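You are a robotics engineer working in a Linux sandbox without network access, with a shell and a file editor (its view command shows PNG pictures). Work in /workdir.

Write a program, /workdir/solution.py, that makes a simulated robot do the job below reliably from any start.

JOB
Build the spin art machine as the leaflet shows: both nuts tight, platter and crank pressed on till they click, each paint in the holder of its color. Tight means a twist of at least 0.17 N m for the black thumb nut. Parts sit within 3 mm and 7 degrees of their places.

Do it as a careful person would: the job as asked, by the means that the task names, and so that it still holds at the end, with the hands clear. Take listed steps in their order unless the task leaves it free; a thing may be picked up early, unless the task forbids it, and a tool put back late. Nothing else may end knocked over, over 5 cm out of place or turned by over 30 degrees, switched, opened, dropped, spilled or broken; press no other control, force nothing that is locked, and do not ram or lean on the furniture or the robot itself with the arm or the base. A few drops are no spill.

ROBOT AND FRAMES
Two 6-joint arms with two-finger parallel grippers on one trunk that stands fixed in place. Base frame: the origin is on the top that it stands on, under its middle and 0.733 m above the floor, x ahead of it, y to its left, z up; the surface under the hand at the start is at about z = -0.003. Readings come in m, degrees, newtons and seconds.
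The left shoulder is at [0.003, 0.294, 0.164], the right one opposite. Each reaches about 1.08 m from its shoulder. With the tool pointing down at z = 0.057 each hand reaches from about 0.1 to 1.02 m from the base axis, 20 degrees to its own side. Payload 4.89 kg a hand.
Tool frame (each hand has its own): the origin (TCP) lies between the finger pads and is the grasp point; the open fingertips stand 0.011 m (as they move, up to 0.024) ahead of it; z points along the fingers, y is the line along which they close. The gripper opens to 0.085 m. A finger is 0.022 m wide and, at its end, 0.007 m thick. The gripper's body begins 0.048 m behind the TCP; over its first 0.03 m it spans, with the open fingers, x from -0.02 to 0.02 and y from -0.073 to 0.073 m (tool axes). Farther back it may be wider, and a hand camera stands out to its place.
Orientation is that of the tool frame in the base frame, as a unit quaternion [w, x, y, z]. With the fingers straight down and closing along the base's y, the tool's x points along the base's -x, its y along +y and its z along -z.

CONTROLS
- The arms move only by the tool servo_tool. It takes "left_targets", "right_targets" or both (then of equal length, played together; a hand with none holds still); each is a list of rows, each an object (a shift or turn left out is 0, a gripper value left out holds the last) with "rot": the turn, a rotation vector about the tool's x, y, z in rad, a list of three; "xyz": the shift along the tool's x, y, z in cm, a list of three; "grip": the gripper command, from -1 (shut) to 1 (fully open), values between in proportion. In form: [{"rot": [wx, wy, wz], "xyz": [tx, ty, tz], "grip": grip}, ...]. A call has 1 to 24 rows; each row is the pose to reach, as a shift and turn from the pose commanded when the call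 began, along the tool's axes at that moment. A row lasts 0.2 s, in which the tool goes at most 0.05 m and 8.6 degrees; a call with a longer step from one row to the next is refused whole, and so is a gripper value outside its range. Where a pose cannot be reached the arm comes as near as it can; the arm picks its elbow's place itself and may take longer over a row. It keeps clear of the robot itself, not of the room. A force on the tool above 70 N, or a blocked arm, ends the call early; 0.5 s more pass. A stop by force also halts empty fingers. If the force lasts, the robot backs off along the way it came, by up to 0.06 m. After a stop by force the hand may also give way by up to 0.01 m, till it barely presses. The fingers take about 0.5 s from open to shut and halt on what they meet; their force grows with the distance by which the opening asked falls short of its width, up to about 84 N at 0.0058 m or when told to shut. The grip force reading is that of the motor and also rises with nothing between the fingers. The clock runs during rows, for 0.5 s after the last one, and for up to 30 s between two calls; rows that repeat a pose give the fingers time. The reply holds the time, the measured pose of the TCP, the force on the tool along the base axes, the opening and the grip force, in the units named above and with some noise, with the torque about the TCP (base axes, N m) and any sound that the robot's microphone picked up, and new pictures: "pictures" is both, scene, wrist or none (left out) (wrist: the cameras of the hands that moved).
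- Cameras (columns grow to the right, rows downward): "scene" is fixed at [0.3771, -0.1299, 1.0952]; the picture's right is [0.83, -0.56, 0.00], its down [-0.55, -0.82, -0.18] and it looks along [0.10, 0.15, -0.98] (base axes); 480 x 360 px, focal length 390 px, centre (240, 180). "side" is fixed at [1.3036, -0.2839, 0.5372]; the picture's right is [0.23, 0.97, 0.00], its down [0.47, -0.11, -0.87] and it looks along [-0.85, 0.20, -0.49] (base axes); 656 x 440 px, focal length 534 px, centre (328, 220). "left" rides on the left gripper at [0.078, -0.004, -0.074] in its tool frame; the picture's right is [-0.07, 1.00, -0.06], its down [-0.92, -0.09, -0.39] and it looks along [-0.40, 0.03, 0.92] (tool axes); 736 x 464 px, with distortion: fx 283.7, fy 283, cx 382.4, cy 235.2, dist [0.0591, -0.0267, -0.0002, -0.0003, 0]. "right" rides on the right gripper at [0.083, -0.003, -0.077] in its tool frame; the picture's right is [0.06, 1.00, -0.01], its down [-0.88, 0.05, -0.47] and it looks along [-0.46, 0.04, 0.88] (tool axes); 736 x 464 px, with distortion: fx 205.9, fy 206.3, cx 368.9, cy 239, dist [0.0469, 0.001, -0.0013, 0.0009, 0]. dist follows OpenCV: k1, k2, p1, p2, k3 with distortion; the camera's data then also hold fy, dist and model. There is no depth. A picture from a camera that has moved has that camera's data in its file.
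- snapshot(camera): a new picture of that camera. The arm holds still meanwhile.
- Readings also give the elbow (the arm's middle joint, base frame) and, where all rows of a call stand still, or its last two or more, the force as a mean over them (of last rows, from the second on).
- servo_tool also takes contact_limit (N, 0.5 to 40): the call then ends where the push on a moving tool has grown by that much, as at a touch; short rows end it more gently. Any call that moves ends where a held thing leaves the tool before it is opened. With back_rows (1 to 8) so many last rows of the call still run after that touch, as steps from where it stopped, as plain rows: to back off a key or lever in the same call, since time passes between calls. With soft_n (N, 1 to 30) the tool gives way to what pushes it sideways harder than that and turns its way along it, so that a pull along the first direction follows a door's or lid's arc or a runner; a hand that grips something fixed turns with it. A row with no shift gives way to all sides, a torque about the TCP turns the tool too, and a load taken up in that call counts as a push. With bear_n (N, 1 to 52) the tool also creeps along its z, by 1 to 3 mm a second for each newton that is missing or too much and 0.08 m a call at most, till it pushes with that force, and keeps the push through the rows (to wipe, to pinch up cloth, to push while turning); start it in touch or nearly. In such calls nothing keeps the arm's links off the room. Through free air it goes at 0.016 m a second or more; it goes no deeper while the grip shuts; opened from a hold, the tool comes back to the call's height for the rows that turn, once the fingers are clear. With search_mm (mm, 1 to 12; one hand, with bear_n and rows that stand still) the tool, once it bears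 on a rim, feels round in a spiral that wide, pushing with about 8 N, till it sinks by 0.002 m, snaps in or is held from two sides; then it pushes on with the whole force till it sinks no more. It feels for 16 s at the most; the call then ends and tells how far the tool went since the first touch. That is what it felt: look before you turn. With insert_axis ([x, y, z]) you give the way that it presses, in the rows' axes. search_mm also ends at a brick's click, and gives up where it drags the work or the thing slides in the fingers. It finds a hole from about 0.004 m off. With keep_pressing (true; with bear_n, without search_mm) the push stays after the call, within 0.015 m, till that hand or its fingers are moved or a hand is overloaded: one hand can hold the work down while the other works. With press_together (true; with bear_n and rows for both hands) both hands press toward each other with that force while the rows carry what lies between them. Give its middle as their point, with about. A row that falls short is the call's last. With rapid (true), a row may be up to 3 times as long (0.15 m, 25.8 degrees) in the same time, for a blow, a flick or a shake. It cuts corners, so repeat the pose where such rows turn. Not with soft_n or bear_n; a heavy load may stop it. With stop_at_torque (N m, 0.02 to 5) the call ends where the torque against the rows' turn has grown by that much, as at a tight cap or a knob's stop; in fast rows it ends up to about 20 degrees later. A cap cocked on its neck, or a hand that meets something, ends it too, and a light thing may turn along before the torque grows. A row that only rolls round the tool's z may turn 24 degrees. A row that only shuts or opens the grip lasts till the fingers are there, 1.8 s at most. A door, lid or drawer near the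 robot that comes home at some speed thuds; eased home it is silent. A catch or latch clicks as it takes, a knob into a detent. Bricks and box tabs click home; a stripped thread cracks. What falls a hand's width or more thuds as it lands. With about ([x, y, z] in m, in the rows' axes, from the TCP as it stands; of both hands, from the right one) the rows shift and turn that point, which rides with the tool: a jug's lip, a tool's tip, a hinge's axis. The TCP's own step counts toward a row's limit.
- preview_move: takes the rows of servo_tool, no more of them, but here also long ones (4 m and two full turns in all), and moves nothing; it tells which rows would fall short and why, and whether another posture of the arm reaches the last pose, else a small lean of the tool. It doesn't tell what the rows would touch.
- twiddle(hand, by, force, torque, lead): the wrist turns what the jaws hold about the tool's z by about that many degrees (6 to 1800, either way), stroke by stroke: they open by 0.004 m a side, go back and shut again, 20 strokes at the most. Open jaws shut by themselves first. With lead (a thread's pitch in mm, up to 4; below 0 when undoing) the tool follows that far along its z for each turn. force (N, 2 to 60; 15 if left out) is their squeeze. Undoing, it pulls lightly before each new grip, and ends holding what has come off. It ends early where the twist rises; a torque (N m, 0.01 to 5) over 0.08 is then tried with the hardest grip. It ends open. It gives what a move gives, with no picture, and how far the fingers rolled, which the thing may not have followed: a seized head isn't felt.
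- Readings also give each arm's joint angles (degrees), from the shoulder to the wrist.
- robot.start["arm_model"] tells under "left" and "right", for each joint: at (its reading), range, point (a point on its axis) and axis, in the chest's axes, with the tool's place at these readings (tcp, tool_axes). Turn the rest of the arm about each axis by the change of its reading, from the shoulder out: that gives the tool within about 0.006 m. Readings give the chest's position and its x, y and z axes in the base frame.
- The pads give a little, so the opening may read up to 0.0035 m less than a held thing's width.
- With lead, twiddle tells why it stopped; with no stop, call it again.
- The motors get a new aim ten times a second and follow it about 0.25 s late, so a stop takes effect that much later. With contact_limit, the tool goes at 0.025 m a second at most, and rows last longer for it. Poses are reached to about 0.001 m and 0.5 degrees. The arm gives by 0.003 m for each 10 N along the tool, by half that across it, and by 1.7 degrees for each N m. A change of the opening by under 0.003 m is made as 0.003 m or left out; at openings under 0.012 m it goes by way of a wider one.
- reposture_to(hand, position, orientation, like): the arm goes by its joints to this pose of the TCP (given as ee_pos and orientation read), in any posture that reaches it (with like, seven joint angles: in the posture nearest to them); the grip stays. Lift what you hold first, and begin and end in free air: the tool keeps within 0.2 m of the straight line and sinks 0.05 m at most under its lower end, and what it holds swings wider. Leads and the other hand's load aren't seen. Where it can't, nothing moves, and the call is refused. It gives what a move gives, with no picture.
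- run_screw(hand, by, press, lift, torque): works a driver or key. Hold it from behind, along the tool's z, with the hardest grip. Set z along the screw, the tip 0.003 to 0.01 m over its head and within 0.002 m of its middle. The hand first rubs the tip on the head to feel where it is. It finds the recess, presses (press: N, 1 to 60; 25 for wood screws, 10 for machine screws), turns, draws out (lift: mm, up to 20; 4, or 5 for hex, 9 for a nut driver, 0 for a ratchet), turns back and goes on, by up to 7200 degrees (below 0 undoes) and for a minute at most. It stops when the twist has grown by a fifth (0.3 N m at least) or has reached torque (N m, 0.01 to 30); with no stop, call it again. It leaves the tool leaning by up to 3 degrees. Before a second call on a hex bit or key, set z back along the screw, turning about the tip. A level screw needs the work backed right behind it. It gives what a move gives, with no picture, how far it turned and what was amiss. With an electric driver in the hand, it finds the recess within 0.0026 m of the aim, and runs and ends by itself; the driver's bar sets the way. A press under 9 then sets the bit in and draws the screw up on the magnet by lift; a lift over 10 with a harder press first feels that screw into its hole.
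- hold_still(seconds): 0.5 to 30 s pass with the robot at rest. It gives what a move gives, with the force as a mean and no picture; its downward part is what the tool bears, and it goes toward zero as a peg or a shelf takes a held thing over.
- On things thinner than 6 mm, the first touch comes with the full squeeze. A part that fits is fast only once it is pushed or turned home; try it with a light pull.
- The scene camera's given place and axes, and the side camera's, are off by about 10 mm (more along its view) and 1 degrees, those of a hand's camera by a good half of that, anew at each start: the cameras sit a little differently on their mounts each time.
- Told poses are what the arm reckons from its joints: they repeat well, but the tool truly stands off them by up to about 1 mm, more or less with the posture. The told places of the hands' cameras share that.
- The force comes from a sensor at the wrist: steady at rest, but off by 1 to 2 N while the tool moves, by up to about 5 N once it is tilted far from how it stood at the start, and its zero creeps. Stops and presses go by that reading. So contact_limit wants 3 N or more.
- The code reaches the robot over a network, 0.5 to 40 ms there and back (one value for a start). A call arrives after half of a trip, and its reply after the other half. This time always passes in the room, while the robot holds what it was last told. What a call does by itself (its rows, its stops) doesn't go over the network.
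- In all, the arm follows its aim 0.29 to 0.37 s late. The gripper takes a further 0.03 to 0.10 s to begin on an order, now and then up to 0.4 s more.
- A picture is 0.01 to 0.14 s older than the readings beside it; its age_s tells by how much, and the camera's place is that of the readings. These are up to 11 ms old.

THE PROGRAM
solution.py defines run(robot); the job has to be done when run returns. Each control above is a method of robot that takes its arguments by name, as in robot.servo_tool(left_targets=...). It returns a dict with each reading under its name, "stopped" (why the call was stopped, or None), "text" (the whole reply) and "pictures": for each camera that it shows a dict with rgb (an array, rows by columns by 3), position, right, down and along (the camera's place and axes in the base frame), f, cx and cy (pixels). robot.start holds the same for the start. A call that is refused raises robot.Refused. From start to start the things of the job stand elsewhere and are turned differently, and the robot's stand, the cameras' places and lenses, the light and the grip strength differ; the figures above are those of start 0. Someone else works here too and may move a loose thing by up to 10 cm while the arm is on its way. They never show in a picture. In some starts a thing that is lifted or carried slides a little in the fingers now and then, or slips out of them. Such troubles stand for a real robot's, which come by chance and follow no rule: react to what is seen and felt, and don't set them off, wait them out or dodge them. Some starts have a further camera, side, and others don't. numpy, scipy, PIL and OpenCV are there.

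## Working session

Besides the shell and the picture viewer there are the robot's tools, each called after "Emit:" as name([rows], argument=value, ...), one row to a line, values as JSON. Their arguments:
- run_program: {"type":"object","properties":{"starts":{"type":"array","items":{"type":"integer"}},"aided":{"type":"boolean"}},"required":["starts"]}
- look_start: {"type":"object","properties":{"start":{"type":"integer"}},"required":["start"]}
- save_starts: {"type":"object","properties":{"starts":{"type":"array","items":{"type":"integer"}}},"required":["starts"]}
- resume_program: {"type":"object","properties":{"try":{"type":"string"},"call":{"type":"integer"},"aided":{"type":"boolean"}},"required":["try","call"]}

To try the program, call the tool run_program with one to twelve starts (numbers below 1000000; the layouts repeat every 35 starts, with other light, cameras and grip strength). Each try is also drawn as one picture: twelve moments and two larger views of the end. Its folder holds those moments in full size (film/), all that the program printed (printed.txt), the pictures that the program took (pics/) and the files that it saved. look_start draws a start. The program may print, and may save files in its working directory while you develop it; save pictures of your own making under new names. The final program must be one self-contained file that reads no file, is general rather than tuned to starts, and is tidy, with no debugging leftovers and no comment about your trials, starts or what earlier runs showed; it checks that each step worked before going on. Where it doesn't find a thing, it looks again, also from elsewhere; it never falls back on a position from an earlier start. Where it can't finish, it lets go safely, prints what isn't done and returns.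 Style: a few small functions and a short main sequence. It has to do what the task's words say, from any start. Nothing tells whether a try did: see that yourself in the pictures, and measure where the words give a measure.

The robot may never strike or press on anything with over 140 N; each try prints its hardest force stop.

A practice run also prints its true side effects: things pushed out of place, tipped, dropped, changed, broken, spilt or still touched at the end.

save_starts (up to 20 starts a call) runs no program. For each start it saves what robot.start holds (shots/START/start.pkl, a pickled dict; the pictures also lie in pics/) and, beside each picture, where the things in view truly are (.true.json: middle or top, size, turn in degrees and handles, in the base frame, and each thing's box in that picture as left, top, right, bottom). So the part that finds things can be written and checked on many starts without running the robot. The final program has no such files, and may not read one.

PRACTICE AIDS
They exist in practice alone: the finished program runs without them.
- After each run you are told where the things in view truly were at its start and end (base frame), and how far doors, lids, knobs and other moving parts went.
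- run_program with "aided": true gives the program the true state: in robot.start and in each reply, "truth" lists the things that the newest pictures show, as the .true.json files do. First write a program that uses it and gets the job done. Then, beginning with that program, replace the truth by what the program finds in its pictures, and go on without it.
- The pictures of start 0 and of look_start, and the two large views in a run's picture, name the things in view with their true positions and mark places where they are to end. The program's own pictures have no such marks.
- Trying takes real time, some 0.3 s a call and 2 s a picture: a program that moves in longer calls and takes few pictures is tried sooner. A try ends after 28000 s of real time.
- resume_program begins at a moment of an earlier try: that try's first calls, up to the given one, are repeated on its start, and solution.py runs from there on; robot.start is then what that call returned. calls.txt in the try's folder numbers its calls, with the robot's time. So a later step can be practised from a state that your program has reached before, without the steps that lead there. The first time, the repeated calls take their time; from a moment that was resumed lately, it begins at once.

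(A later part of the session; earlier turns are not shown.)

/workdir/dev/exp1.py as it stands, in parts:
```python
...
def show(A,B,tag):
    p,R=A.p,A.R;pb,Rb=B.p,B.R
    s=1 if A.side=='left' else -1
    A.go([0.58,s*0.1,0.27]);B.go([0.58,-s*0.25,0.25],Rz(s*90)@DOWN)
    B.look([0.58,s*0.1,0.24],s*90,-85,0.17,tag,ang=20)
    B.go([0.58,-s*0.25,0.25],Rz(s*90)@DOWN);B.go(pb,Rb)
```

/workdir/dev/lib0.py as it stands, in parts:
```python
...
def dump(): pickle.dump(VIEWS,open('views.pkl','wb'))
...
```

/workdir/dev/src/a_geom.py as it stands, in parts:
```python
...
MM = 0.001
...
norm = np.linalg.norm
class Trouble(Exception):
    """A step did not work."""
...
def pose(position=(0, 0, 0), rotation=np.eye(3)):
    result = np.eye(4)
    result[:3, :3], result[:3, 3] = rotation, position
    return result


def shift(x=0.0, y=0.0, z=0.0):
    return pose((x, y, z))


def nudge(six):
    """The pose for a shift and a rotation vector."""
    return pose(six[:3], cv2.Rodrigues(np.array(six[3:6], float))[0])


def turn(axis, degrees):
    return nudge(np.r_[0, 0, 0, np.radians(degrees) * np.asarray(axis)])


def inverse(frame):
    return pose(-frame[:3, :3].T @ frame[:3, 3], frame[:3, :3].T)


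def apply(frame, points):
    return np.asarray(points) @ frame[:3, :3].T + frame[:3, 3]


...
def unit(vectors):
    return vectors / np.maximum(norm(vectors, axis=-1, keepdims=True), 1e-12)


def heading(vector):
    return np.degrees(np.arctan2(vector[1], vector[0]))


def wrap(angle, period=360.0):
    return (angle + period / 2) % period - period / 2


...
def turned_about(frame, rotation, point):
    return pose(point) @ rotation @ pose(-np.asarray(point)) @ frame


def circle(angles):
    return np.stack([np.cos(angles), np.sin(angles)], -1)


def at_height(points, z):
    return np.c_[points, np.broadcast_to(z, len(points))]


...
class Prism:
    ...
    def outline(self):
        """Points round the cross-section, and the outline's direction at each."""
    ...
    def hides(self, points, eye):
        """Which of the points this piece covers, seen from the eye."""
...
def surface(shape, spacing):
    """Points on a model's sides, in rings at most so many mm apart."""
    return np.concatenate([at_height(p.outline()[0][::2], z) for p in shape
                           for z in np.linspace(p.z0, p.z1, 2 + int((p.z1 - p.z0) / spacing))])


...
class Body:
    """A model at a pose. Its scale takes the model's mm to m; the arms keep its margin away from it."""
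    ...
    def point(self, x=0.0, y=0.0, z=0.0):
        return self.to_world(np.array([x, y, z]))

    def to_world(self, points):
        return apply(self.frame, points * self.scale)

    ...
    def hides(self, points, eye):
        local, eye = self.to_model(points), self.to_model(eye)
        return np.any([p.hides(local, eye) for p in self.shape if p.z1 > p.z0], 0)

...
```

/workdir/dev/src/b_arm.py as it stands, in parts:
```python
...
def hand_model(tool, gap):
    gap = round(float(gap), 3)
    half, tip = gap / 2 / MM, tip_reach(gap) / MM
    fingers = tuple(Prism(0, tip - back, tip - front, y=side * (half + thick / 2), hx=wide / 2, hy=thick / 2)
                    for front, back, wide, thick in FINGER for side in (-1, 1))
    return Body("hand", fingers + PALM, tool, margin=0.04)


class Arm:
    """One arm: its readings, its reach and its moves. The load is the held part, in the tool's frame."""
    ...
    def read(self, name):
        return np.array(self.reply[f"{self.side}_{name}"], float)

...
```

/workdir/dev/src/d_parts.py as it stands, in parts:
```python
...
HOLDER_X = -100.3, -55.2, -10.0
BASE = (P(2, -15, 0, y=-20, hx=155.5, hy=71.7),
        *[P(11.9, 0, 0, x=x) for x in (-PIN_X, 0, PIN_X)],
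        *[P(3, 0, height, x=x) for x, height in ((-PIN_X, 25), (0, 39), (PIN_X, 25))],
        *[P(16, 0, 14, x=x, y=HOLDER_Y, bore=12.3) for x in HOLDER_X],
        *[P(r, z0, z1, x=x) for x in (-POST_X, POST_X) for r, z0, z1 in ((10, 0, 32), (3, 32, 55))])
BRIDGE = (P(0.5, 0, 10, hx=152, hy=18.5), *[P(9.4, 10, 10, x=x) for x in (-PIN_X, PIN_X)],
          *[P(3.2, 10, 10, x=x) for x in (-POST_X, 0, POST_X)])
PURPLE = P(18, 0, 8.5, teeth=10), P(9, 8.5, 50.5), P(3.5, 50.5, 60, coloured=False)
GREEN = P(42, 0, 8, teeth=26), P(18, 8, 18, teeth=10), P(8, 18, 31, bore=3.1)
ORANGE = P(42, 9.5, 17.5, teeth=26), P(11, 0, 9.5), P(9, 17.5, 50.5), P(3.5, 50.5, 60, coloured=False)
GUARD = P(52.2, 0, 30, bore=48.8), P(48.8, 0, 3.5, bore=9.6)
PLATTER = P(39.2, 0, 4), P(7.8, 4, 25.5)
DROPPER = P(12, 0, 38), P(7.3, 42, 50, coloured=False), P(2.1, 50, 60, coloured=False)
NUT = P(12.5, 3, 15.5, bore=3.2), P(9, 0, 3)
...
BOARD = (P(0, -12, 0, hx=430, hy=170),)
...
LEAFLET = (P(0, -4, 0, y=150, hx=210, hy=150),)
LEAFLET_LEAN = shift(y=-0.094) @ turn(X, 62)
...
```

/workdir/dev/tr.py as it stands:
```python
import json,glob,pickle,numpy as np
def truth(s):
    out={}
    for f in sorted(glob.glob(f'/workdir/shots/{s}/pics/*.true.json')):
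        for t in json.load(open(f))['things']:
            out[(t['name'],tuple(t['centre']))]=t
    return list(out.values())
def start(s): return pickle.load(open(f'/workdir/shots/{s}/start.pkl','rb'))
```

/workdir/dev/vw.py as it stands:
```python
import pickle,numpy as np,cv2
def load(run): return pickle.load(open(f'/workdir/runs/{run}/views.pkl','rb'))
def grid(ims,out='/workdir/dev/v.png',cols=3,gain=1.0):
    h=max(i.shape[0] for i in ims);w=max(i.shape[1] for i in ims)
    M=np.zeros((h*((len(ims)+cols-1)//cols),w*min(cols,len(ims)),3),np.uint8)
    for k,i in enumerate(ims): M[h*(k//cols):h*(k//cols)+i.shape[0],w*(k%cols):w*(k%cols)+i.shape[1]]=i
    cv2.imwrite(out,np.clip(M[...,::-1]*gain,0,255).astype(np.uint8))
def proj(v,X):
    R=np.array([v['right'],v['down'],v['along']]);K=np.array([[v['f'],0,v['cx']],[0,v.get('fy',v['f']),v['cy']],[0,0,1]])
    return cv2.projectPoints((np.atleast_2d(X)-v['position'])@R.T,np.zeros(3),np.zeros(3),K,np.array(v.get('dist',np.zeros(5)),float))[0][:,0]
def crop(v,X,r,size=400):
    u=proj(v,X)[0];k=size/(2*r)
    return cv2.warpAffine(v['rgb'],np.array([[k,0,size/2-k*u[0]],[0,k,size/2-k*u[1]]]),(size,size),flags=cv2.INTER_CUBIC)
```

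```bash
cd /workdir/dev; cat > src/c_vision.py <<'E'
# ---------------------------------------------------------------- seeing

CELL = 0.004
GROUND = np.stack(np.meshgrid(np.arange(-0.1, 1.1, CELL), np.arange(-0.75, 0.75, CELL), indexing="ij"), -1)
FREE = (0.01, 0.01, 0.01, 0.3, 0.3, 0.3)
LEVEL = (0.02, 0.02, 0.0, 0.0, 0.0, 0.2)


def sample(image, pixels):
    pixels = np.asarray(pixels, np.float32)
    values = cv2.remap(image, pixels.reshape(len(pixels), -1, 2), None, cv2.INTER_LINEAR)
    return values.reshape(pixels.shape[:-1] + image.shape[2:])


def grown(mask, pixels):
    return cv2.dilate(mask.astype(np.uint8), cv2.getStructuringElement(cv2.MORPH_ELLIPSE, (2 * pixels + 1,) * 2)) > 0


class View:
    """A picture of a hand camera. The arm's mount corrects the camera's told place."""

    def __init__(self, picture, arm, tool, gap):
        axes = np.c_[picture["right"], picture["down"], picture["along"]]
        self.arm, self.told = arm, pose(picture["position"], Rotation.from_matrix(axes).as_matrix())
        self.focal = np.array([picture["f"], picture.get("fy", picture["f"])])
        self.centre, self.lens = np.array([picture["cx"], picture["cy"]]), picture.get("dist", np.zeros(5))
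        self.image = cv2.GaussianBlur(picture["rgb"].astype(np.float32), (0, 0), 0.7)
        self.clear = np.zeros(self.image.shape[:2], np.float32)
        self.clear[3:-3, 3:-3] = ~grown(self.silhouette(hand_model(tool, gap)), 7)[3:-3, 3:-3]

    @property
    def eye(self):
        return apply(self.told, self.arm.mount[:3])

    def project(self, points):
        local = apply(inverse(self.told @ nudge(self.arm.mount)), points)
        depth = np.maximum(local[..., 2], 0.005)
        x, y = local[..., 0] / depth, local[..., 1] / depth
        k1, k2, p1, p2, k3 = self.lens
        square = np.minimum(x * x + y * y, 1.2 * norm(self.centre / self.focal) ** 2)
        gain = 1 + square * (k1 + square * (k2 + square * k3)) + 2 * (p1 * y + p2 * x)
        return np.stack([x * gain + p2 * square, y * gain + p1 * square], -1) * self.focal + self.centre

    def silhouette(self, body, coloured_only=False):
        mask = np.zeros(self.image.shape[:2], np.uint8)
        for piece in body.shape:
            points = body.to_world(surface((piece,), np.inf))
            if (piece.coloured or not coloured_only) and apply(inverse(self.told), points)[:, 2].min() > 0:
                cv2.fillConvexPoly(mask, cv2.convexHull((16 * self.project(points)).astype(np.int32)), 1, shift=4)
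        return mask > 0

    def uncovered(self, bodies):
        """1 where neither the fingers nor these bodies show."""
        return self.clear * ~grown(sum(map(self.silhouette, bodies), 0 * self.clear), 2)


def ground_map(views, images, weights, z):
    """The images seen from above on the level z, as a mean over the views; NaN where none shows."""
    points = at_height(GROUND.reshape(-1, 2), z).reshape(*GROUND.shape[:2], 3)
    total = sum(sample(np.dstack([image * weight, weight]), view.project(points))
                for view, image, weight in zip(views, images, weights))
    return total[..., 0] / np.where(total[..., 1] > 0.5, total[..., 1], np.nan)


def scan(views, feature, body, near, yaws):
    """Slides and turns a flat body from the origin to where the feature steps up most across its outline."""
    plate, images = body.shape[0], [feature(view) for view in views]
    rings = [body.to_world(at_height(replace(plate, r=plate.r + by).outline()[0], plate.z1)) for by in (-13, 13)]
    levels, level = np.unique(np.round(np.array(rings)[..., 2], 2), return_inverse=True)
    maps = np.array([ground_map(views, images, [view.clear for view in views], z) for z in levels])
    places = GROUND[norm(GROUND - near[:2], axis=-1) < 0.25][::2]
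    scores = []
    for yaw in yaws:
        cells = np.rint((places[:, None, None] + apply(turn(Z, yaw), rings)[..., :2] - GROUND[0, 0]) / CELL)
        i, j = np.moveaxis(cells.astype(int).clip(0, np.array(GROUND.shape[:2]) - 1), -1, 0)
        values = maps[level.reshape(2, -1), i, j]
        scores.append(np.nansum(np.tanh(4 * (values[:, 0] - values[:, 1])), 1) / len(rings[0]))
    yaw, place = np.unravel_index(np.argmax(scores), np.shape(scores))
    DBG.append(np.max(scores))
    if np.max(scores) < 0.2:
        raise Trouble(f"the {body.name} is not in sight")
    return body.at(shift(*places[place]) @ turn(Z, yaws[yaw]) @ body.frame)


def find_edges(view, body, reach, others=()):
    """For each edge point in sight: the point, the nearest clear edge in the picture, its normal and its strength."""
    points, along = body.edges(view.eye)
    world = body.to_world(points)
    pixels = view.project(world)
    normals = unit(view.project(body.to_world(points + 0.3 * along)) - pixels)[:, ::-1] * (1, -1)
    seen = sample(view.clear, pixels) > 0.99
    for other in (body, *others):
        seen &= ~other.hides(world, view.eye)
    steps = np.arange(-reach - 1, reach + 1.1, 0.5)
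    colours = np.sqrt(sample(view.image, pixels[:, None] + normals[:, None] * steps[:, None]) + 10)
    slope, steps = norm(colours[:, 2:] - colours[:, :-2], axis=-1), steps[2:-2]
    before, at, after = slope[:, :-2], slope[:, 1:-1], slope[:, 2:]
    peaks = at * (at > before) * (at >= after)
    best = np.arange(len(points)), (peaks * np.exp(-1.4 * (steps / reach) ** 2)).argmax(1)
    offsets = steps[best[1]] + (0.25 * (before - after) / np.minimum(before - 2 * at + after, -1e-6))[best].clip(-1, 1)
    strength = ((peaks[best] - 0.15) / 0.5).clip(0, 1)
    return points[seen], (pixels + normals * offsets[:, None])[seen], normals[seen], strength[seen]


def misses(body, views, edges):
    return np.concatenate([((view.project(body.to_world(points)) - pixels) * normals).sum(1)
                           for view, (points, pixels, normals, _) in zip(views, edges)])


def improve(errors, guess, weights, tolerance):
    """One robust Gauss-Newton step, with a unit pull of each unknown toward zero."""
    now = errors(guess)
    slopes = np.array([(errors(guess + 1e-3 * e) - now) / 1e-3 for e in np.eye(len(guess))]).T
    step = 0 * guess
    for _ in range(6):
        trusted = slopes.T * weights / (1 + ((now + slopes @ step) / tolerance) ** 2)
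        step = -np.linalg.solve(trusted @ slopes + np.eye(len(guess)), trusted @ now + guess)
    return guess + step


def fit(body, views, reaches=(5, 4, 3, 2, 2), slack=FREE, others=()):
    """Moves the body onto its edges. The slack says how far its pose may go, then its scale and the camera's mount."""
    arm, slack = views[0].arm, np.r_[slack, np.zeros(13 - len(slack))]
    mount, spread = arm.mount, np.diag(slack)[:, slack > 0]

    def varied(unknowns):
        change = spread @ unknowns
        arm.mount = mount + change[7:]
        return replace(body, frame=body.frame @ nudge(change[:6]), scale=body.scale * (1 + change[6]))

    guess = np.zeros(spread.shape[1])
    for reach in reaches:
        edges = [find_edges(view, varied(guess), reach, others) for view in views]
        weights = np.concatenate([edge[3] for edge in edges])
        guess = improve(lambda unknowns: misses(varied(unknowns), views, edges), guess, weights, reach / 4)
    return varied(guess)


def support(body, views, others=()):
    """The share of the body's edges that the pictures show."""
    edges = [find_edges(view, body, 2, others) for view in views]
    hits = np.concatenate([edge[3] for edge in edges]) * np.exp(-misses(body, views, edges) ** 2)
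    return hits.sum() / (len(hits) + 5)
E
cat > src/e_bench.py <<'E'
def coolness(view):
    return np.log((view.image[..., 2] + 8) / (view.image[..., 0] + 8))


def woodiness(view):
    return np.log(view.image[..., 1] + 8) - coolness(view) / 2


def rough_bench(views):
    board = scan(views, coolness, Body("work board", BOARD, shift(z=0.008), margin=MM), 0.5 * X, np.arange(0, 180, 2))
    base = scan(views, woodiness, Body("base", BASE, shift(z=0.022), 0.96 * MM, 0.002), board.position, np.arange(0, 180, 2))
    behind = board.frame[:3, 1] * -np.sign(board.frame[:3, 1] @ board.position)
    leaflet = scan(views, coolness, Body("leaflet", LEAFLET, LEAFLET_LEAN, margin=0.03), board.position + 0.33 * behind, heading(behind) - 90 + np.arange(-24, 25, 2))
    return board,base,leaflet
E
cat > off.py <<'E'
import glob,time,pickle,sys
from vw import load,grid
import tr
DBG=[]
for f in sorted(glob.glob('/workdir/dev/src/*.py')): exec(compile(open(f).read(),f,'exec'))
RUNS={int(r.split('start')[1]):r.split('/')[-1] for r in glob.glob('/workdir/runs/009_*')+glob.glob('/workdir/runs/010_*')}
def data(n):
    class R: start=tr.start(n)
    D,T=load(RUNS[n]);arms={s:Arm(R,s) for s in('left','right')};V=[]
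    try:
        for s,m in pickle.load(open('/workdir/dev/cal/%d.pkl'%n,'rb'))['mount'].items(): arms[s].mount=m*USECAL
    except FileNotFoundError: pass
    for d in D:
        if d['side']!='scene':
            v=View(d,arms[d['side']],d['tool'],d['gap']);v.tag=d['tag'];v.rgb=d['rgb'];v.tool=d['tool'];V.append(v)
    return V,T,arms
USECAL=1
def draw(v,bodies,at=None,r=None,size=300,gain=1.4):
    if at is None: k=1;o=np.zeros(2);sz=(736,464)
    else:
        r=r*v.focal[0]/norm(v.eye-at);k=size/2/r;o=size/2-k*v.project(np.array(at));sz=(size,size)
    im=cv2.warpAffine(np.clip(v.rgb*gain,0,255).astype('u1'),np.array([[k,0,o[0]],[0,k,o[1]]]),sz,flags=cv2.INTER_CUBIC)
    for b in bodies:
        W=b.to_world(b.edges(v.eye)[0]);W=W[~b.hides(W,v.eye)]
        for u in v.project(W)*k+o: cv2.circle(im,(int(u[0]*4),int(u[1]*4)),4,(255,0,255) if 'purple' not in b.name and 'red' not in b.name else (0,255,0),-1,shift=2)
    return im
E
cat > t2.py <<'E'
exec(open('off.py').read())
USECAL=0
for n in sorted(RUNS)[int(sys.argv[1])::2]:
    V,T,arms=data(n);g=lambda k:[t for t in T if k in t['name']][0]
    t0=time.time();DBG.clear()
    board,base,leaflet=rough_bench([v for v in V if v.tag=='high'])
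    e=lambda p,F,k:'%s %s %.0f'%(k,((p[:2]-g(k)['centre'][:2])*1e3).round(),wrap(heading(F[:3,0])-g(k)['yaw'],180))
    print(n,e(board.position,board.frame,'board'),e(base.point(0,-20),base.frame,'base'),e((leaflet.frame@inverse(LEAFLET_LEAN))[:3,3],leaflet.frame,'leaflet'),np.round(DBG,2),'%.1fs'%(time.time()-t0))
E
export OMP_NUM_THREADS=1 OPENBLAS_NUM_THREADS=1; python t2.py 0 > o0 2>&1 & python t2.py 1 > o1 2>&1; wait; cat o0 o1; python -c "
import tr
print({p.get('model') for s in range(35) for k,p in tr.start(s)['pictures'].items() if k in('left','right')})"
```

```text
1 board [2. 4.] 1 base [-2. -2.] -1 leaflet [6. 5.] 2 [0.65 0.86 0.59] 6.2s
3 board [ 2. -2.] -1 base [6. 4.] 1 leaflet [ 4. -1.] 0 [0.71 0.88 0.76] 6.6s
9 board [-2.  0.] 1 base [-2.  7.] 1 leaflet [ 1. -2.] 0 [0.87 0.9  0.74] 6.6s
12 board [ 15. -25.] -1 base [-5. -1.] 1 leaflet [ 6. -6.] 1 [0.67 0.91 0.81] 6.8s
19 board [0. 0.] -1 base [-0. -1.] 1 leaflet [-3.  7.] 2 [0.72 0.94 0.57] 6.7s
23 board [-3.  3.] 0 base [5. 1.] 1 leaflet [ 3. -4.] -1 [0.86 0.87 0.87] 6.7s
30 board [-4. -2.] 0 base [ 0. -0.] 0 leaflet [5. 4.] -1 [0.77 0.92 0.74] 7.3s
32 board [ 2. -4.] -2 base [-2.  3.] 0 leaflet [6. 5.] -2 [0.76 0.9  0.75] 7.1s
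2 board [ -3. -29.] 0 base [ 1. -5.] 2 leaflet [5. 2.] 0 [0.67 0.9  0.88] 6.7s
8 board [-2. -1.] 0 base [1. 0.] -2 leaflet [3. 4.] 0 [0.87 0.9  0.85] 6.8s
10 board [1. 2.] 0 base [ 5. -4.] 0 leaflet [7. 1.] -1 [0.71 0.92 0.78] 6.3s
13 board [-3.  1.] 1 base [ 1. -1.] 1 leaflet [4. 1.] -1 [0.86 0.86 0.86] 6.6s
21 board [ -7. -48.] -1 base [ 4. -0.] 1 leaflet [2. 5.] 0 [0.62 0.9  0.7 ] 6.7s
28 board [ -2. -24.] -1 base [ 2. -2.] -1 leaflet [2. 0.] 1 [0.55 0.85 0.64] 6.8s
31 board [ 17. -25.] 0 base [-3. -1.] 0 leaflet [5. 8.] -1 [0.55 0.9  0.6 ] 6.9s
34 board [0. 6.] 1 base [4. 2.] 1 leaflet [5. 1.] 0 [0.73 0.91 0.78] 7.7s
{'radial'}
```

```bash
cd /workdir/dev; cat > t3.py <<'E'
exec(open('off.py').read())
USECAL=0;ims=[];im2=[]
for n in (2,21,31):
    V,T,arms=data(n);H=[v for v in V if v.tag=='high']
    m=ground_map(H,[coolness(v) for v in H],[v.clear for v in H],0.008)
    ims.append(np.dstack([np.clip(np.nan_to_num(m,nan=-2)*200+200,0,255).astype('u1')]*3))
    im2.append(cv2.resize((H[1].rgb+(1-H[1].clear)[...,None]*(60,0,0)).clip(0,255).astype('u1'),(375,236)))
grid(ims+im2)
E
python t3.py
```

```text
(no output)
```

View /workdir/dev/v.png

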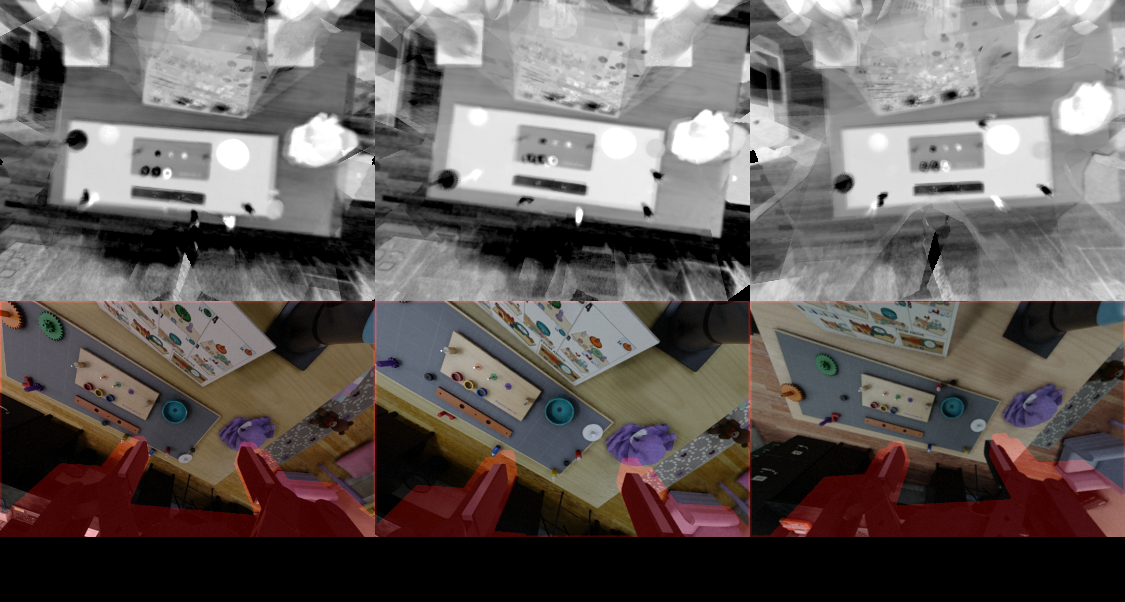

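```bash
cd /workdir/dev; python - <<'E'
import tr
for s in range(35):
    T={t['name']:t for t in tr.truth(s)}
    print(s,*[T[k]['size'][:2] if k in T else None for k in('grey work board','spin art leaflet')],T['spin art base']['size'][0],end=' | ' if s%3<2 else '\n')
E
```

```text
0 [0.86, 0.34] [0.42, 0.193] 0.297 | 1 [0.86, 0.34] [0.42, 0.193] 0.293 | 2 [0.86, 0.34] [0.42, 0.193] 0.308
3 [0.86, 0.34] [0.42, 0.193] 0.307 | 4 [0.86, 0.34] [0.42, 0.193] 0.305 | 5 [0.86, 0.34] [0.42, 0.193] 0.293
6 [0.86, 0.34] [0.42, 0.193] 0.293 | 7 [0.86, 0.34] [0.42, 0.193] 0.305 | 8 [0.86, 0.34] [0.42, 0.193] 0.303
9 [0.86, 0.34] [0.42, 0.193] 0.305 | 10 [0.86, 0.34] [0.42, 0.193] 0.309 | 11 [0.86, 0.34] [0.42, 0.193] 0.315
12 [0.86, 0.34] [0.42, 0.193] 0.311 | 13 [0.86, 0.34] [0.42, 0.193] 0.313 | 14 [0.86, 0.34] [0.42, 0.193] 0.295
15 [0.86, 0.34] None 0.298 | 16 [0.86, 0.34] [0.42, 0.193] 0.295 | 17 [0.86, 0.34] [0.42, 0.193] 0.308
18 [0.86, 0.34] [0.42, 0.193] 0.301 | 19 [0.86, 0.34] [0.42, 0.193] 0.295 | 20 [0.86, 0.34] [0.42, 0.193] 0.299
21 [0.86, 0.34] [0.42, 0.193] 0.301 | 22 [0.86, 0.34] [0.42, 0.193] 0.314 | 23 [0.86, 0.34] [0.42, 0.193] 0.303
24 [0.86, 0.34] [0.42, 0.193] 0.311 | 25 [0.86, 0.34] [0.42, 0.193] 0.312 | 26 [0.86, 0.34] [0.42, 0.193] 0.298
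27 [0.86, 0.34] [0.42, 0.193] 0.31 | 28 [0.86, 0.34] [0.42, 0.193] 0.299 | 29 [0.86, 0.34] [0.42, 0.193] 0.308
30 [0.86, 0.34] [0.42, 0.193] 0.297 | 31 [0.86, 0.34] [0.42, 0.193] 0.292 | 32 [0.86, 0.34] [0.42, 0.193] 0.301
33 [0.86, 0.34] [0.42, 0.193] 0.305 | 34 [0.86, 0.34] [0.42, 0.193] 0.294 | 
```

```bash
cd /workdir/dev; mkdir -p cal; python - <<'E'
p='src/c_vision.py';s=open(p).read()
s=s.replace('''    rings = [body.to_world(at_height(replace(plate, r=plate.r + by).outline()[0], plate.z1)) for by in (-13, 13)]
''','''    rings = [body.to_world(at_height(replace(plate, r=by).outline()[0][::2], plate.z1)) for by in (-22, -9, 7, 18)]
''').replace("level.reshape(2, -1)","level.reshape(4, -1)").replace("np.nansum(np.tanh(4 * (values[:, 0] - values[:, 1])), 1) / len(rings[0])","np.nan_to_num(np.tanh(4 * (values[:, :2] - values[:, 2:]))).mean((1, 2))").replace("< 0.25][::2]","< 0.22][::2]")
s=s.replace('''        self.clear = np.zeros(self.image.shape[:2], np.float32)
        self.clear[3:-3, 3:-3] = ~grown(self.silhouette(hand_model(tool, gap)), 7)[3:-3, 3:-3]
''','''        self.hand, self.clear = hand_model(tool, gap), np.zeros(self.image.shape[:2], np.float32)
        self.mask_hand()

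    def mask_hand(self):
        self.clear[3:-3, 3:-3] = ~grown(self.silhouette(self.hand), 7)[3:-3, 3:-3]
''')
open(p,'w').write(s)
E
cat >> src/e_bench.py <<'E'

CALIBRATING = (0.02, 0.02, 0.01, 0.002, 0.002, 0.1, 0.04, 0.008, 0.008, 0.012, 0.015, 0.015, 0.015)


def calibrate(base, far, near):
    plate = fit(replace(base, shape=BASE[:1]), far, (12, 10, 8, 6, 4), CALIBRATING)
    plate = fit(plate, far + near, (12, 10, 8, 6, 4, 3), CALIBRATING)
    ways = [replace(plate, shape=BASE, frame=turned_about(plate.frame, turn(Z, yaw), plate.middle)) for yaw in (0, 180)]
    marks=[support(replace(way,shape=BASE[1:]), near) for way in ways]
    DBG.append(np.round(marks,2))
    return fit(ways[np.argmax(marks)], far + near, (6, 5, 4, 3, 2, 2), CALIBRATING)
E
cat > t2.py <<'E'
exec(open('off.py').read())
USECAL=0
for n in sorted(RUNS)[int(sys.argv[1])::2]:
    V,T,arms=data(n);g=lambda k:[t for t in T if k in t['name']][0]
    t0=time.time();DBG.clear()
    board,base,leaflet=rough_bench([v for v in V if v.tag=='high'])
    e=lambda p,F,k:'%s %s %.0f'%(k,((p[:2]-g(k)['centre'][:2])*1e3).round(),wrap(heading(F[:3,0])-g(k)['yaw'],180))
    print(n,e(board.position,board.frame,'board'),e(base.point(0,-20),base.frame,'base'),e((leaflet.frame@inverse(LEAFLET_LEAN))[:3,3],leaflet.frame,'leaflet'),np.round(DBG,2),'%.1fs'%(time.time()-t0))
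    B={}
    for s,a in arms.items():
        t0=time.time();near=[v for v in V if v.tag=='cal' and v.arm is a]
        b=B[s]=calibrate(base,[v for v in V if v.tag=='high' and v.arm is a],near)
        print('  ',s[0],(a.mount*1e3).round().astype(int),'xy',((b.point(0,-20)[:2]-g('base')['centre'][:2])*1e3).round(1),'z %.1f s %.4f yaw %.1f sup %.2f'%((b.point(z=-15)[2]-g('base')['foot_top_z'][0])*1e3,b.scale*316/g('base')['size'][0],wrap(heading(b.frame[:3,0])-g('base')['yaw']),support(b,near)),DBG[-1])
    pickle.dump(dict(mount={s:a.mount for s,a in arms.items()},base={s:(b.frame,b.scale) for s,b in B.items()},board=board.frame,leaflet=leaflet.frame),open('cal/%d.pkl'%n,'wb'))
E
cat > par.sh <<'E'
export OMP_NUM_THREADS=1 OPENBLAS_NUM_THREADS=1
f=$1; shift; python $f 0 "$@" > o0 2>&1 & python $f 1 "$@" > o1 2>&1; wait; cat o0 o1
E
sh par.sh t2.py
```

```text
1 board [2. 0.] 1 base [-2.  3.] 1 leaflet [6. 5.] 2 [0.71 0.84 0.54] 5.8s
   l [-4  2 -1  3 -9 -4] xy [-0.7  0.5] z 0.8 s 0.9981 yaw -0.4 sup 0.73 [0.65 0.03]
   r [ -2  -3  -2  -9 -14  -1] xy [-1.   0.7] z 0.9 s 0.9966 yaw -0.5 sup 0.65 [0.54 0.02]
3 board [-2. -2.] 1 base [2. 4.] 1 leaflet [4. 3.] -0 [0.69 0.83 0.68] 5.7s
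   l [-1  3  5  0  4 14] xy [-0.3  0.1] z 1.4 s 0.9941 yaw 0.2 sup 0.74 [0.63 0.03]
   r [-4  0  0 -1 13  1] xy [0.  1.5] z 1.0 s 0.9947 yaw 0.3 sup 0.75 [0.59 0.03]
9 board [ 2. -4.] 1 base [2. 3.] 1 leaflet [ 5. -2.] 0 [0.84 0.88 0.63] 5.2s
   l [-6  3  1 -2  7 12] xy [ 0.4 -0.9] z 0.8 s 0.9940 yaw 0.3 sup 0.69 [0.6  0.03]
   r [2 3 3 1 0 8] xy [ 0.8 -0.3] z 0.9 s 0.9960 yaw 0.4 sup 0.76 [0.62 0.02]
12 board [  3. -33.] 1 base [-1. -1.] 1 leaflet [ 6. -6.] 1 [0.67 0.89 0.73] 5.2s
   l [-2 -1 -6  3 -1 -4] xy [-0.2  0.6] z 1.2 s 0.9958 yaw -0.0 sup 0.76 [0.64 0.03]
   r [ -1   8 -14  -1  -1  -2] xy [-0.6  0.2] z 0.7 s 0.9932 yaw -0.1 sup 0.74 [0.63 0.02]
19 board [0. 0.] -1 base [4. 7.] 1 leaflet [-3.  7.] 4 [0.74 0.88 0.5 ] 5.1s
   l [ 8  1 -4 -7 -3  0] xy [-0.1  0. ] z 1.3 s 0.9965 yaw -0.3 sup 0.65 [0.53 0.03]
   r [ 0 -8  2 -3 16  6] xy [-0.8  0.2] z 1.1 s 0.9988 yaw -0.3 sup 0.71 [0.62 0.03]
23 board [-3. -1.] 0 base [ 1. -3.] 1 leaflet [3. 0.] -1 [0.84 0.84 0.83] 6.6s
   l [-1  2 -1  2  2  0] xy [0.9 0.2] z 1.4 s 0.9974 yaw 0.0 sup 0.62 [0.04 0.54]
   r [  8   4   8  13 -16  11] xy [ 0.3 -0.2] z 1.4 s 0.9965 yaw 0.1 sup 0.69 [0.03 0.6 ]
30 board [0. 2.] 0 base [ 4. -0.] 0 leaflet [1. 4.] -1 [0.74 0.89 0.65] 5.3s
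   l [ 2 -4 -5  5  3  7] xy [0.2 0.3] z 1.3 s 0.9964 yaw -0.4 sup 0.76 [0.63 0.04]
   r [ -3  -4   1 -10  -2 -10] xy [-1.  -0.2] z 2.4 s 0.9947 yaw -0.3 sup 0.62 [0.53 0.03]
32 board [-2. -8.] -2 base [-6. -1.] 0 leaflet [6. 1.] 0 [0.75 0.89 0.73] 5.2s
   l [  4   0   5 -12   1   2] xy [-0.6  0. ] z 0.5 s 0.9938 yaw 0.1 sup 0.71 [0.59 0.02]
   r [-4 -8 -7 -6  0  1] xy [-0.8  0.5] z 0.8 s 0.9948 yaw -0.1 sup 0.61 [0.49 0.02]
2 board [ 1. -5.] 2 base [ 1. -1.] 0 leaflet [ 5. -2.] 0 [0.67 0.88 0.83] 5.7s
   l [-2  0 -6  3  5  5] xy [-0.  -0.1] z 0.4 s 0.9954 yaw -0.1 sup 0.74 [0.64 0.02]
   r [ -2   2  -8  -7   4 -14] xy [ 0.1 -0.2] z 0.8 s 0.9957 yaw -0.1 sup 0.72 [0.61 0.03]
8 board [ 2. -5.] 0 base [1. 1.] 0 leaflet [3. 4.] 0 [0.86 0.89 0.76] 5.4s
   l [ 1 -2 -7 -3  2  7] xy [-1.4  0. ] z 1.1 s 0.9977 yaw -0.4 sup 0.70 [0.59 0.04]
   r [  2   2  -4 -10  -1  -7] xy [-0.7  0. ] z 1.1 s 0.9962 yaw -0.3 sup 0.70 [0.59 0.02]
10 board [5. 6.] 0 base [-3. -7.] 2 leaflet [7. 1.] -1 [0.69 0.88 0.71] 4.8s
   l [ 2  1  0  1 11 -1] xy [ 0.8 -0.2] z 0.8 s 0.9977 yaw 0.4 sup 0.74 [0.65 0.02]
   r [  3   0   1 -15   4  -3] xy [0.6 0.1] z 1.1 s 0.9967 yaw 0.5 sup 0.69 [0.58 0.03]
13 board [ 1. -3.] 1 base [ 1. -2.] -1 leaflet [ 4. -3.] -1 [0.83 0.82 0.77] 5.2s
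   l [ 3  1 -1 11 -1 -4] xy [ 0.  -0.2] z 0.9 s 0.9963 yaw 0.5 sup 0.76 [0.63 0.02]
   r [ 0  6  7  5 -1 -9] xy [-0.2 -0.5] z 0.9 s 0.9956 yaw 0.4 sup 0.64 [0.5  0.02]
21 board [1. 4.] 1 base [ 4. -1.] -1 leaflet [6. 1.] 0 [0.61 0.89 0.61] 5.1s
   l [ 1 -4  6 -3  5 -8] xy [ 0.1 -0.7] z 1.5 s 0.9958 yaw 0.3 sup 0.71 [0.59 0.02]
   r [-1  4  0  0  9  3] xy [-0.8 -1.2] z 1.2 s 0.9947 yaw 0.3 sup 0.68 [0.57 0.02]
28 board [ -6. -24.] 1 base [-6.  2.] -1 leaflet [ 2. -8.] -1 [0.53 0.83 0.6 ] 5.6s
   l [ -2   6  -8 -13   7   4] xy [-0.1 -0.1] z 1.5 s 0.9982 yaw -0.1 sup 0.75 [0.6  0.02]
   r [-5  0  3 -7 -1 -5] xy [0.  0.7] z 0.4 s 0.9986 yaw -0.0 sup 0.75 [0.58 0.03]
31 board [13. 19.] -2 base [-3. -4.] 2 leaflet [5. 8.] 1 [0.52 0.86 0.5 ] 5.2s
   l [  4  -5 -13 -20   1  -9] xy [ 0.6 -0.4] z 0.1 s 0.9976 yaw 0.2 sup 0.65 [0.57 0.03]
   r [ -7   5 -20   2   1  -4] xy [ 0.3 -0.7] z 0.7 s 0.9966 yaw 0.1 sup 0.76 [0.67 0.03]
34 board [0. 2.] 1 base [0. 2.] 1 leaflet [9. 5.] 0 [0.78 0.9  0.71] 5.1s
   l [ 1  2  2 -5  0  2] xy [-0.6  0.3] z 0.5 s 0.9981 yaw 0.1 sup 0.73 [0.62 0.03]
   r [-5  0 -2 -3  1 -6] xy [0.3 0.6] z 0.2 s 0.9962 yaw 0.1 sup 0.76 [0.63 0.03]
```

```bash
cd /workdir/dev; sed -i 's/P(2, -15, 0, y=-20/P(2, -16, 0, y=-20/' src/d_parts.py; cat >> off.py <<'E'
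def setup(n):
    V,T,arms=data(n);C=pickle.load(open('/workdir/dev/cal/%d.pkl'%n,'rb'));g=lambda k:[t for t in T if k in t['name']][0]
    base=Body('base',BASE,*C['base']['left']);z=base.point(z=-16)[2]
    board=Body('board',BOARD,pose([*g('board')['centre'][:2],z])@turn(Z,g('board')['yaw']))
    for a in arms.values():
        pts=board.to_world(at_height(np.random.RandomState(0).uniform(-1,1,(400,2))*(400,150),0))
        a.grey=np.median(np.concatenate([sample(v.image,v.project(pts))[sample(v.uncovered([base]),v.project(pts))>0.9] for v in V if v.arm is a and v.tag in('high','survey')]),0)
    return V,T,arms,base,board,C
E
cat > t3.py <<'E'
exec(open('off.py').read())
ims=[]
names=['purple gear','green','orange','bridge','guard','red paint','yellow','blue','platter','crank','nut']
for n in sorted(RUNS):
    V,T,arms,base,board,C=setup(n)
    for k in names:
        for t in [t for t in T if k in t['name']][:2]:
            vs=[v for v in V if v.tag==t['name']+' %.3f %.3f'%tuple(t['centre'][:2])];v=vs[min(1,len(vs)-1)] if vs else V[0]
            rgb=v.rgb;v.rgb=rgb/v.arm.grey*np.array([80,82,88])
            ims.append(draw(v,[],t['centre'],0.025 if k=='nut' else 0.05,90,1.2));v.rgb=rgb
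grid([ims[j*12+i] for i in range(12) for j in range(16)],cols=16)
E
python t3.py
```

```text
(no output)
```

View /workdir/dev/v.png

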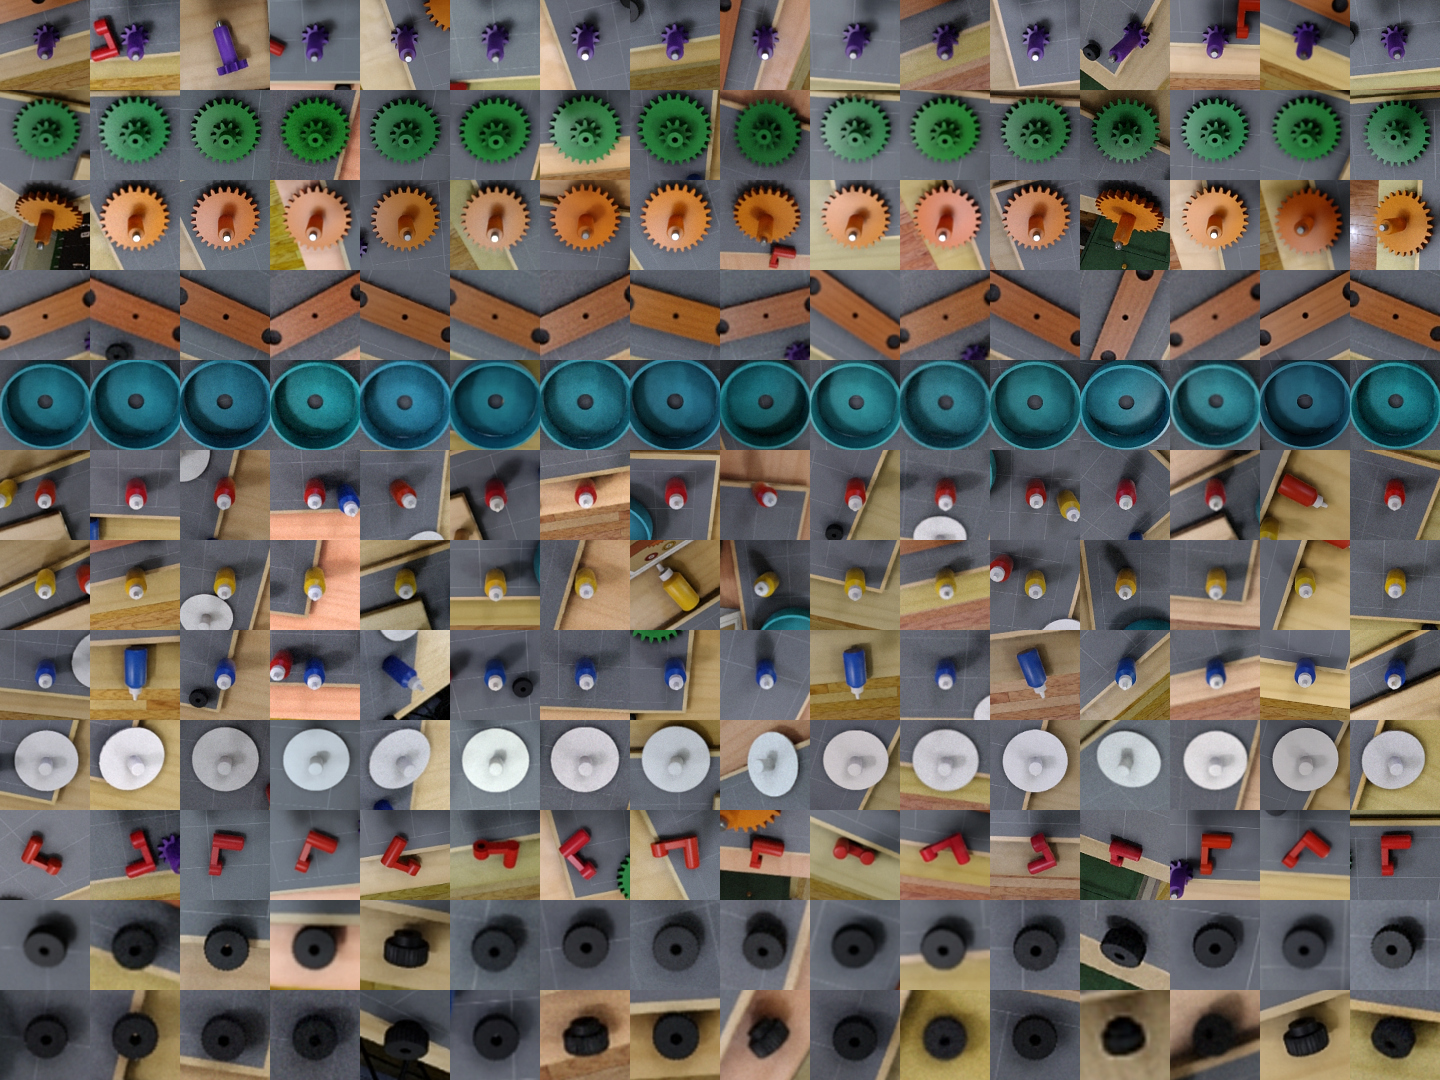

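```bash
cd /workdir/dev; cat > t3.py <<'E'
exec(open('off.py').read())
SH={'purple gear':PURPLE,'green':GREEN,'orange':ORANGE,'bridge':BRIDGE,'guard':GUARD,'red paint':DROPPER,'yellow':DROPPER,'blue':DROPPER,'platter':PLATTER,'nut':NUT}
S={k:[] for k in list(SH)+['table','board','wood']}
for n in sorted(RUNS):
    V,T,arms,base,board,C=setup(n)
    hsv=lambda v:cv2.cvtColor((v.image/v.arm.grey*(0.94,0.97,1.04)).astype('f4'),cv2.COLOR_RGB2HSV)
    def add(k,h):
        h=h.copy();h[:,0]=(h[:,0]+40)%360-40
        if len(h): S[k].append(np.percentile(h,[20,50,80],axis=0))
    for k in SH:
        for t in [t for t in T if k in t['name'] and t['tilt']<2]:
            b=Body(k,SH[k],pose([*t['centre'][:2],t['foot_top_z'][0]])@turn(Z,t['yaw']),base.scale)
            for v in [v for v in V if v.tag==t['name']+' %.3f %.3f'%tuple(t['centre'][:2])]:
                m=~grown(~v.silhouette(b,True),2)&(v.clear>0)&~v.silhouette(replace(b,shape=tuple(p for p in b.shape if not p.coloured)))
                add(k,hsv(v)[m])
    for v in [v for v in V if v.tag=='cal'][::3]:
        for k,p in(('table',board.to_world(at_height(np.c_[np.linspace(-200,200,50),np.full(50,190)],-12))),('board',board.to_world(at_height(np.c_[np.linspace(-200,200,50),np.full(50,-55)],0))),('wood',base.to_world(at_height(np.c_[np.linspace(-140,140,50),np.full(50,35)],0)))):
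            u=v.project(p);u=u[sample(v.clear,u)>.9]
            if len(u)>20: add(k,sample(hsv(v),u))
for k,a in S.items():
    a=np.array(a);print(k.ljust(12),*['%s %.2f [%.2f %.2f %.2f] %.2f |'%(c,a[:,0,i].min(),*np.percentile(a[:,1,i],[0,50,100]),a[:,2,i].max()) for i,c in enumerate('HSV')])
E
python t3.py
```

```text
purple gear  H 258.38 [260.37 265.00 271.68] 276.34 | S 0.33 [0.46 0.65 0.73] 0.80 | V 0.37 [0.54 0.86 1.27] 1.43 |
green        H 124.83 [126.50 134.40 144.29] 147.68 | S 0.29 [0.43 0.71 0.82] 0.85 | V 0.45 [0.69 1.00 1.26] 1.43 |
orange       H 16.40 [19.85 27.84 34.04] 34.63 | S 0.36 [0.46 0.85 0.97] 0.99 | V 0.78 [1.41 1.79 2.12] 2.23 |
bridge       H 15.18 [19.07 22.76 28.14] 28.76 | S 0.26 [0.49 0.61 0.76] 0.80 | V 1.15 [1.20 1.41 1.73] 1.89 |
guard        H 183.78 [185.41 191.42 197.21] 199.44 | S 0.59 [0.67 0.74 0.85] 0.91 | V 0.42 [0.85 0.99 1.16] 1.44 |
red paint    H -12.26 [-8.66 1.36 7.82] 16.39 | S 0.57 [0.71 0.79 0.89] 0.95 | V 0.34 [0.71 1.12 1.56] 1.73 |
yellow       H 31.96 [37.14 44.28 50.26] 52.78 | S 0.58 [0.75 0.82 0.94] 0.98 | V 0.62 [0.94 1.38 1.94] 2.10 |
blue         H 216.86 [221.14 225.71 230.21] 238.19 | S 0.25 [0.59 0.74 0.83] 0.87 | V 0.59 [0.80 1.07 1.25] 1.58 |
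platter      H -26.24 [162.11 228.54 296.77] 311.34 | S 0.01 [0.01 0.04 0.10] 0.11 | V 1.55 [1.67 2.02 2.37] 2.43 |
nut          H 22.19 [204.43 222.17 241.63] 255.83 | S 0.07 [0.09 0.13 0.20] 0.31 | V 0.07 [0.14 0.38 0.78] 0.82 |
table        H 18.69 [19.92 39.97 54.31] 55.43 | S 0.29 [0.31 0.44 0.71] 0.81 | V 0.60 [0.75 1.44 2.40] 2.43 |
board        H 206.49 [209.24 222.63 235.14] 240.47 | S 0.07 [0.07 0.11 0.15] 0.16 | V 0.87 [0.90 1.10 1.46] 1.56 |
wood         H 29.26 [30.67 37.76 45.88] 47.40 | S 0.17 [0.18 0.30 0.39] 0.50 | V 1.13 [1.26 1.76 2.26] 2.34 |
```

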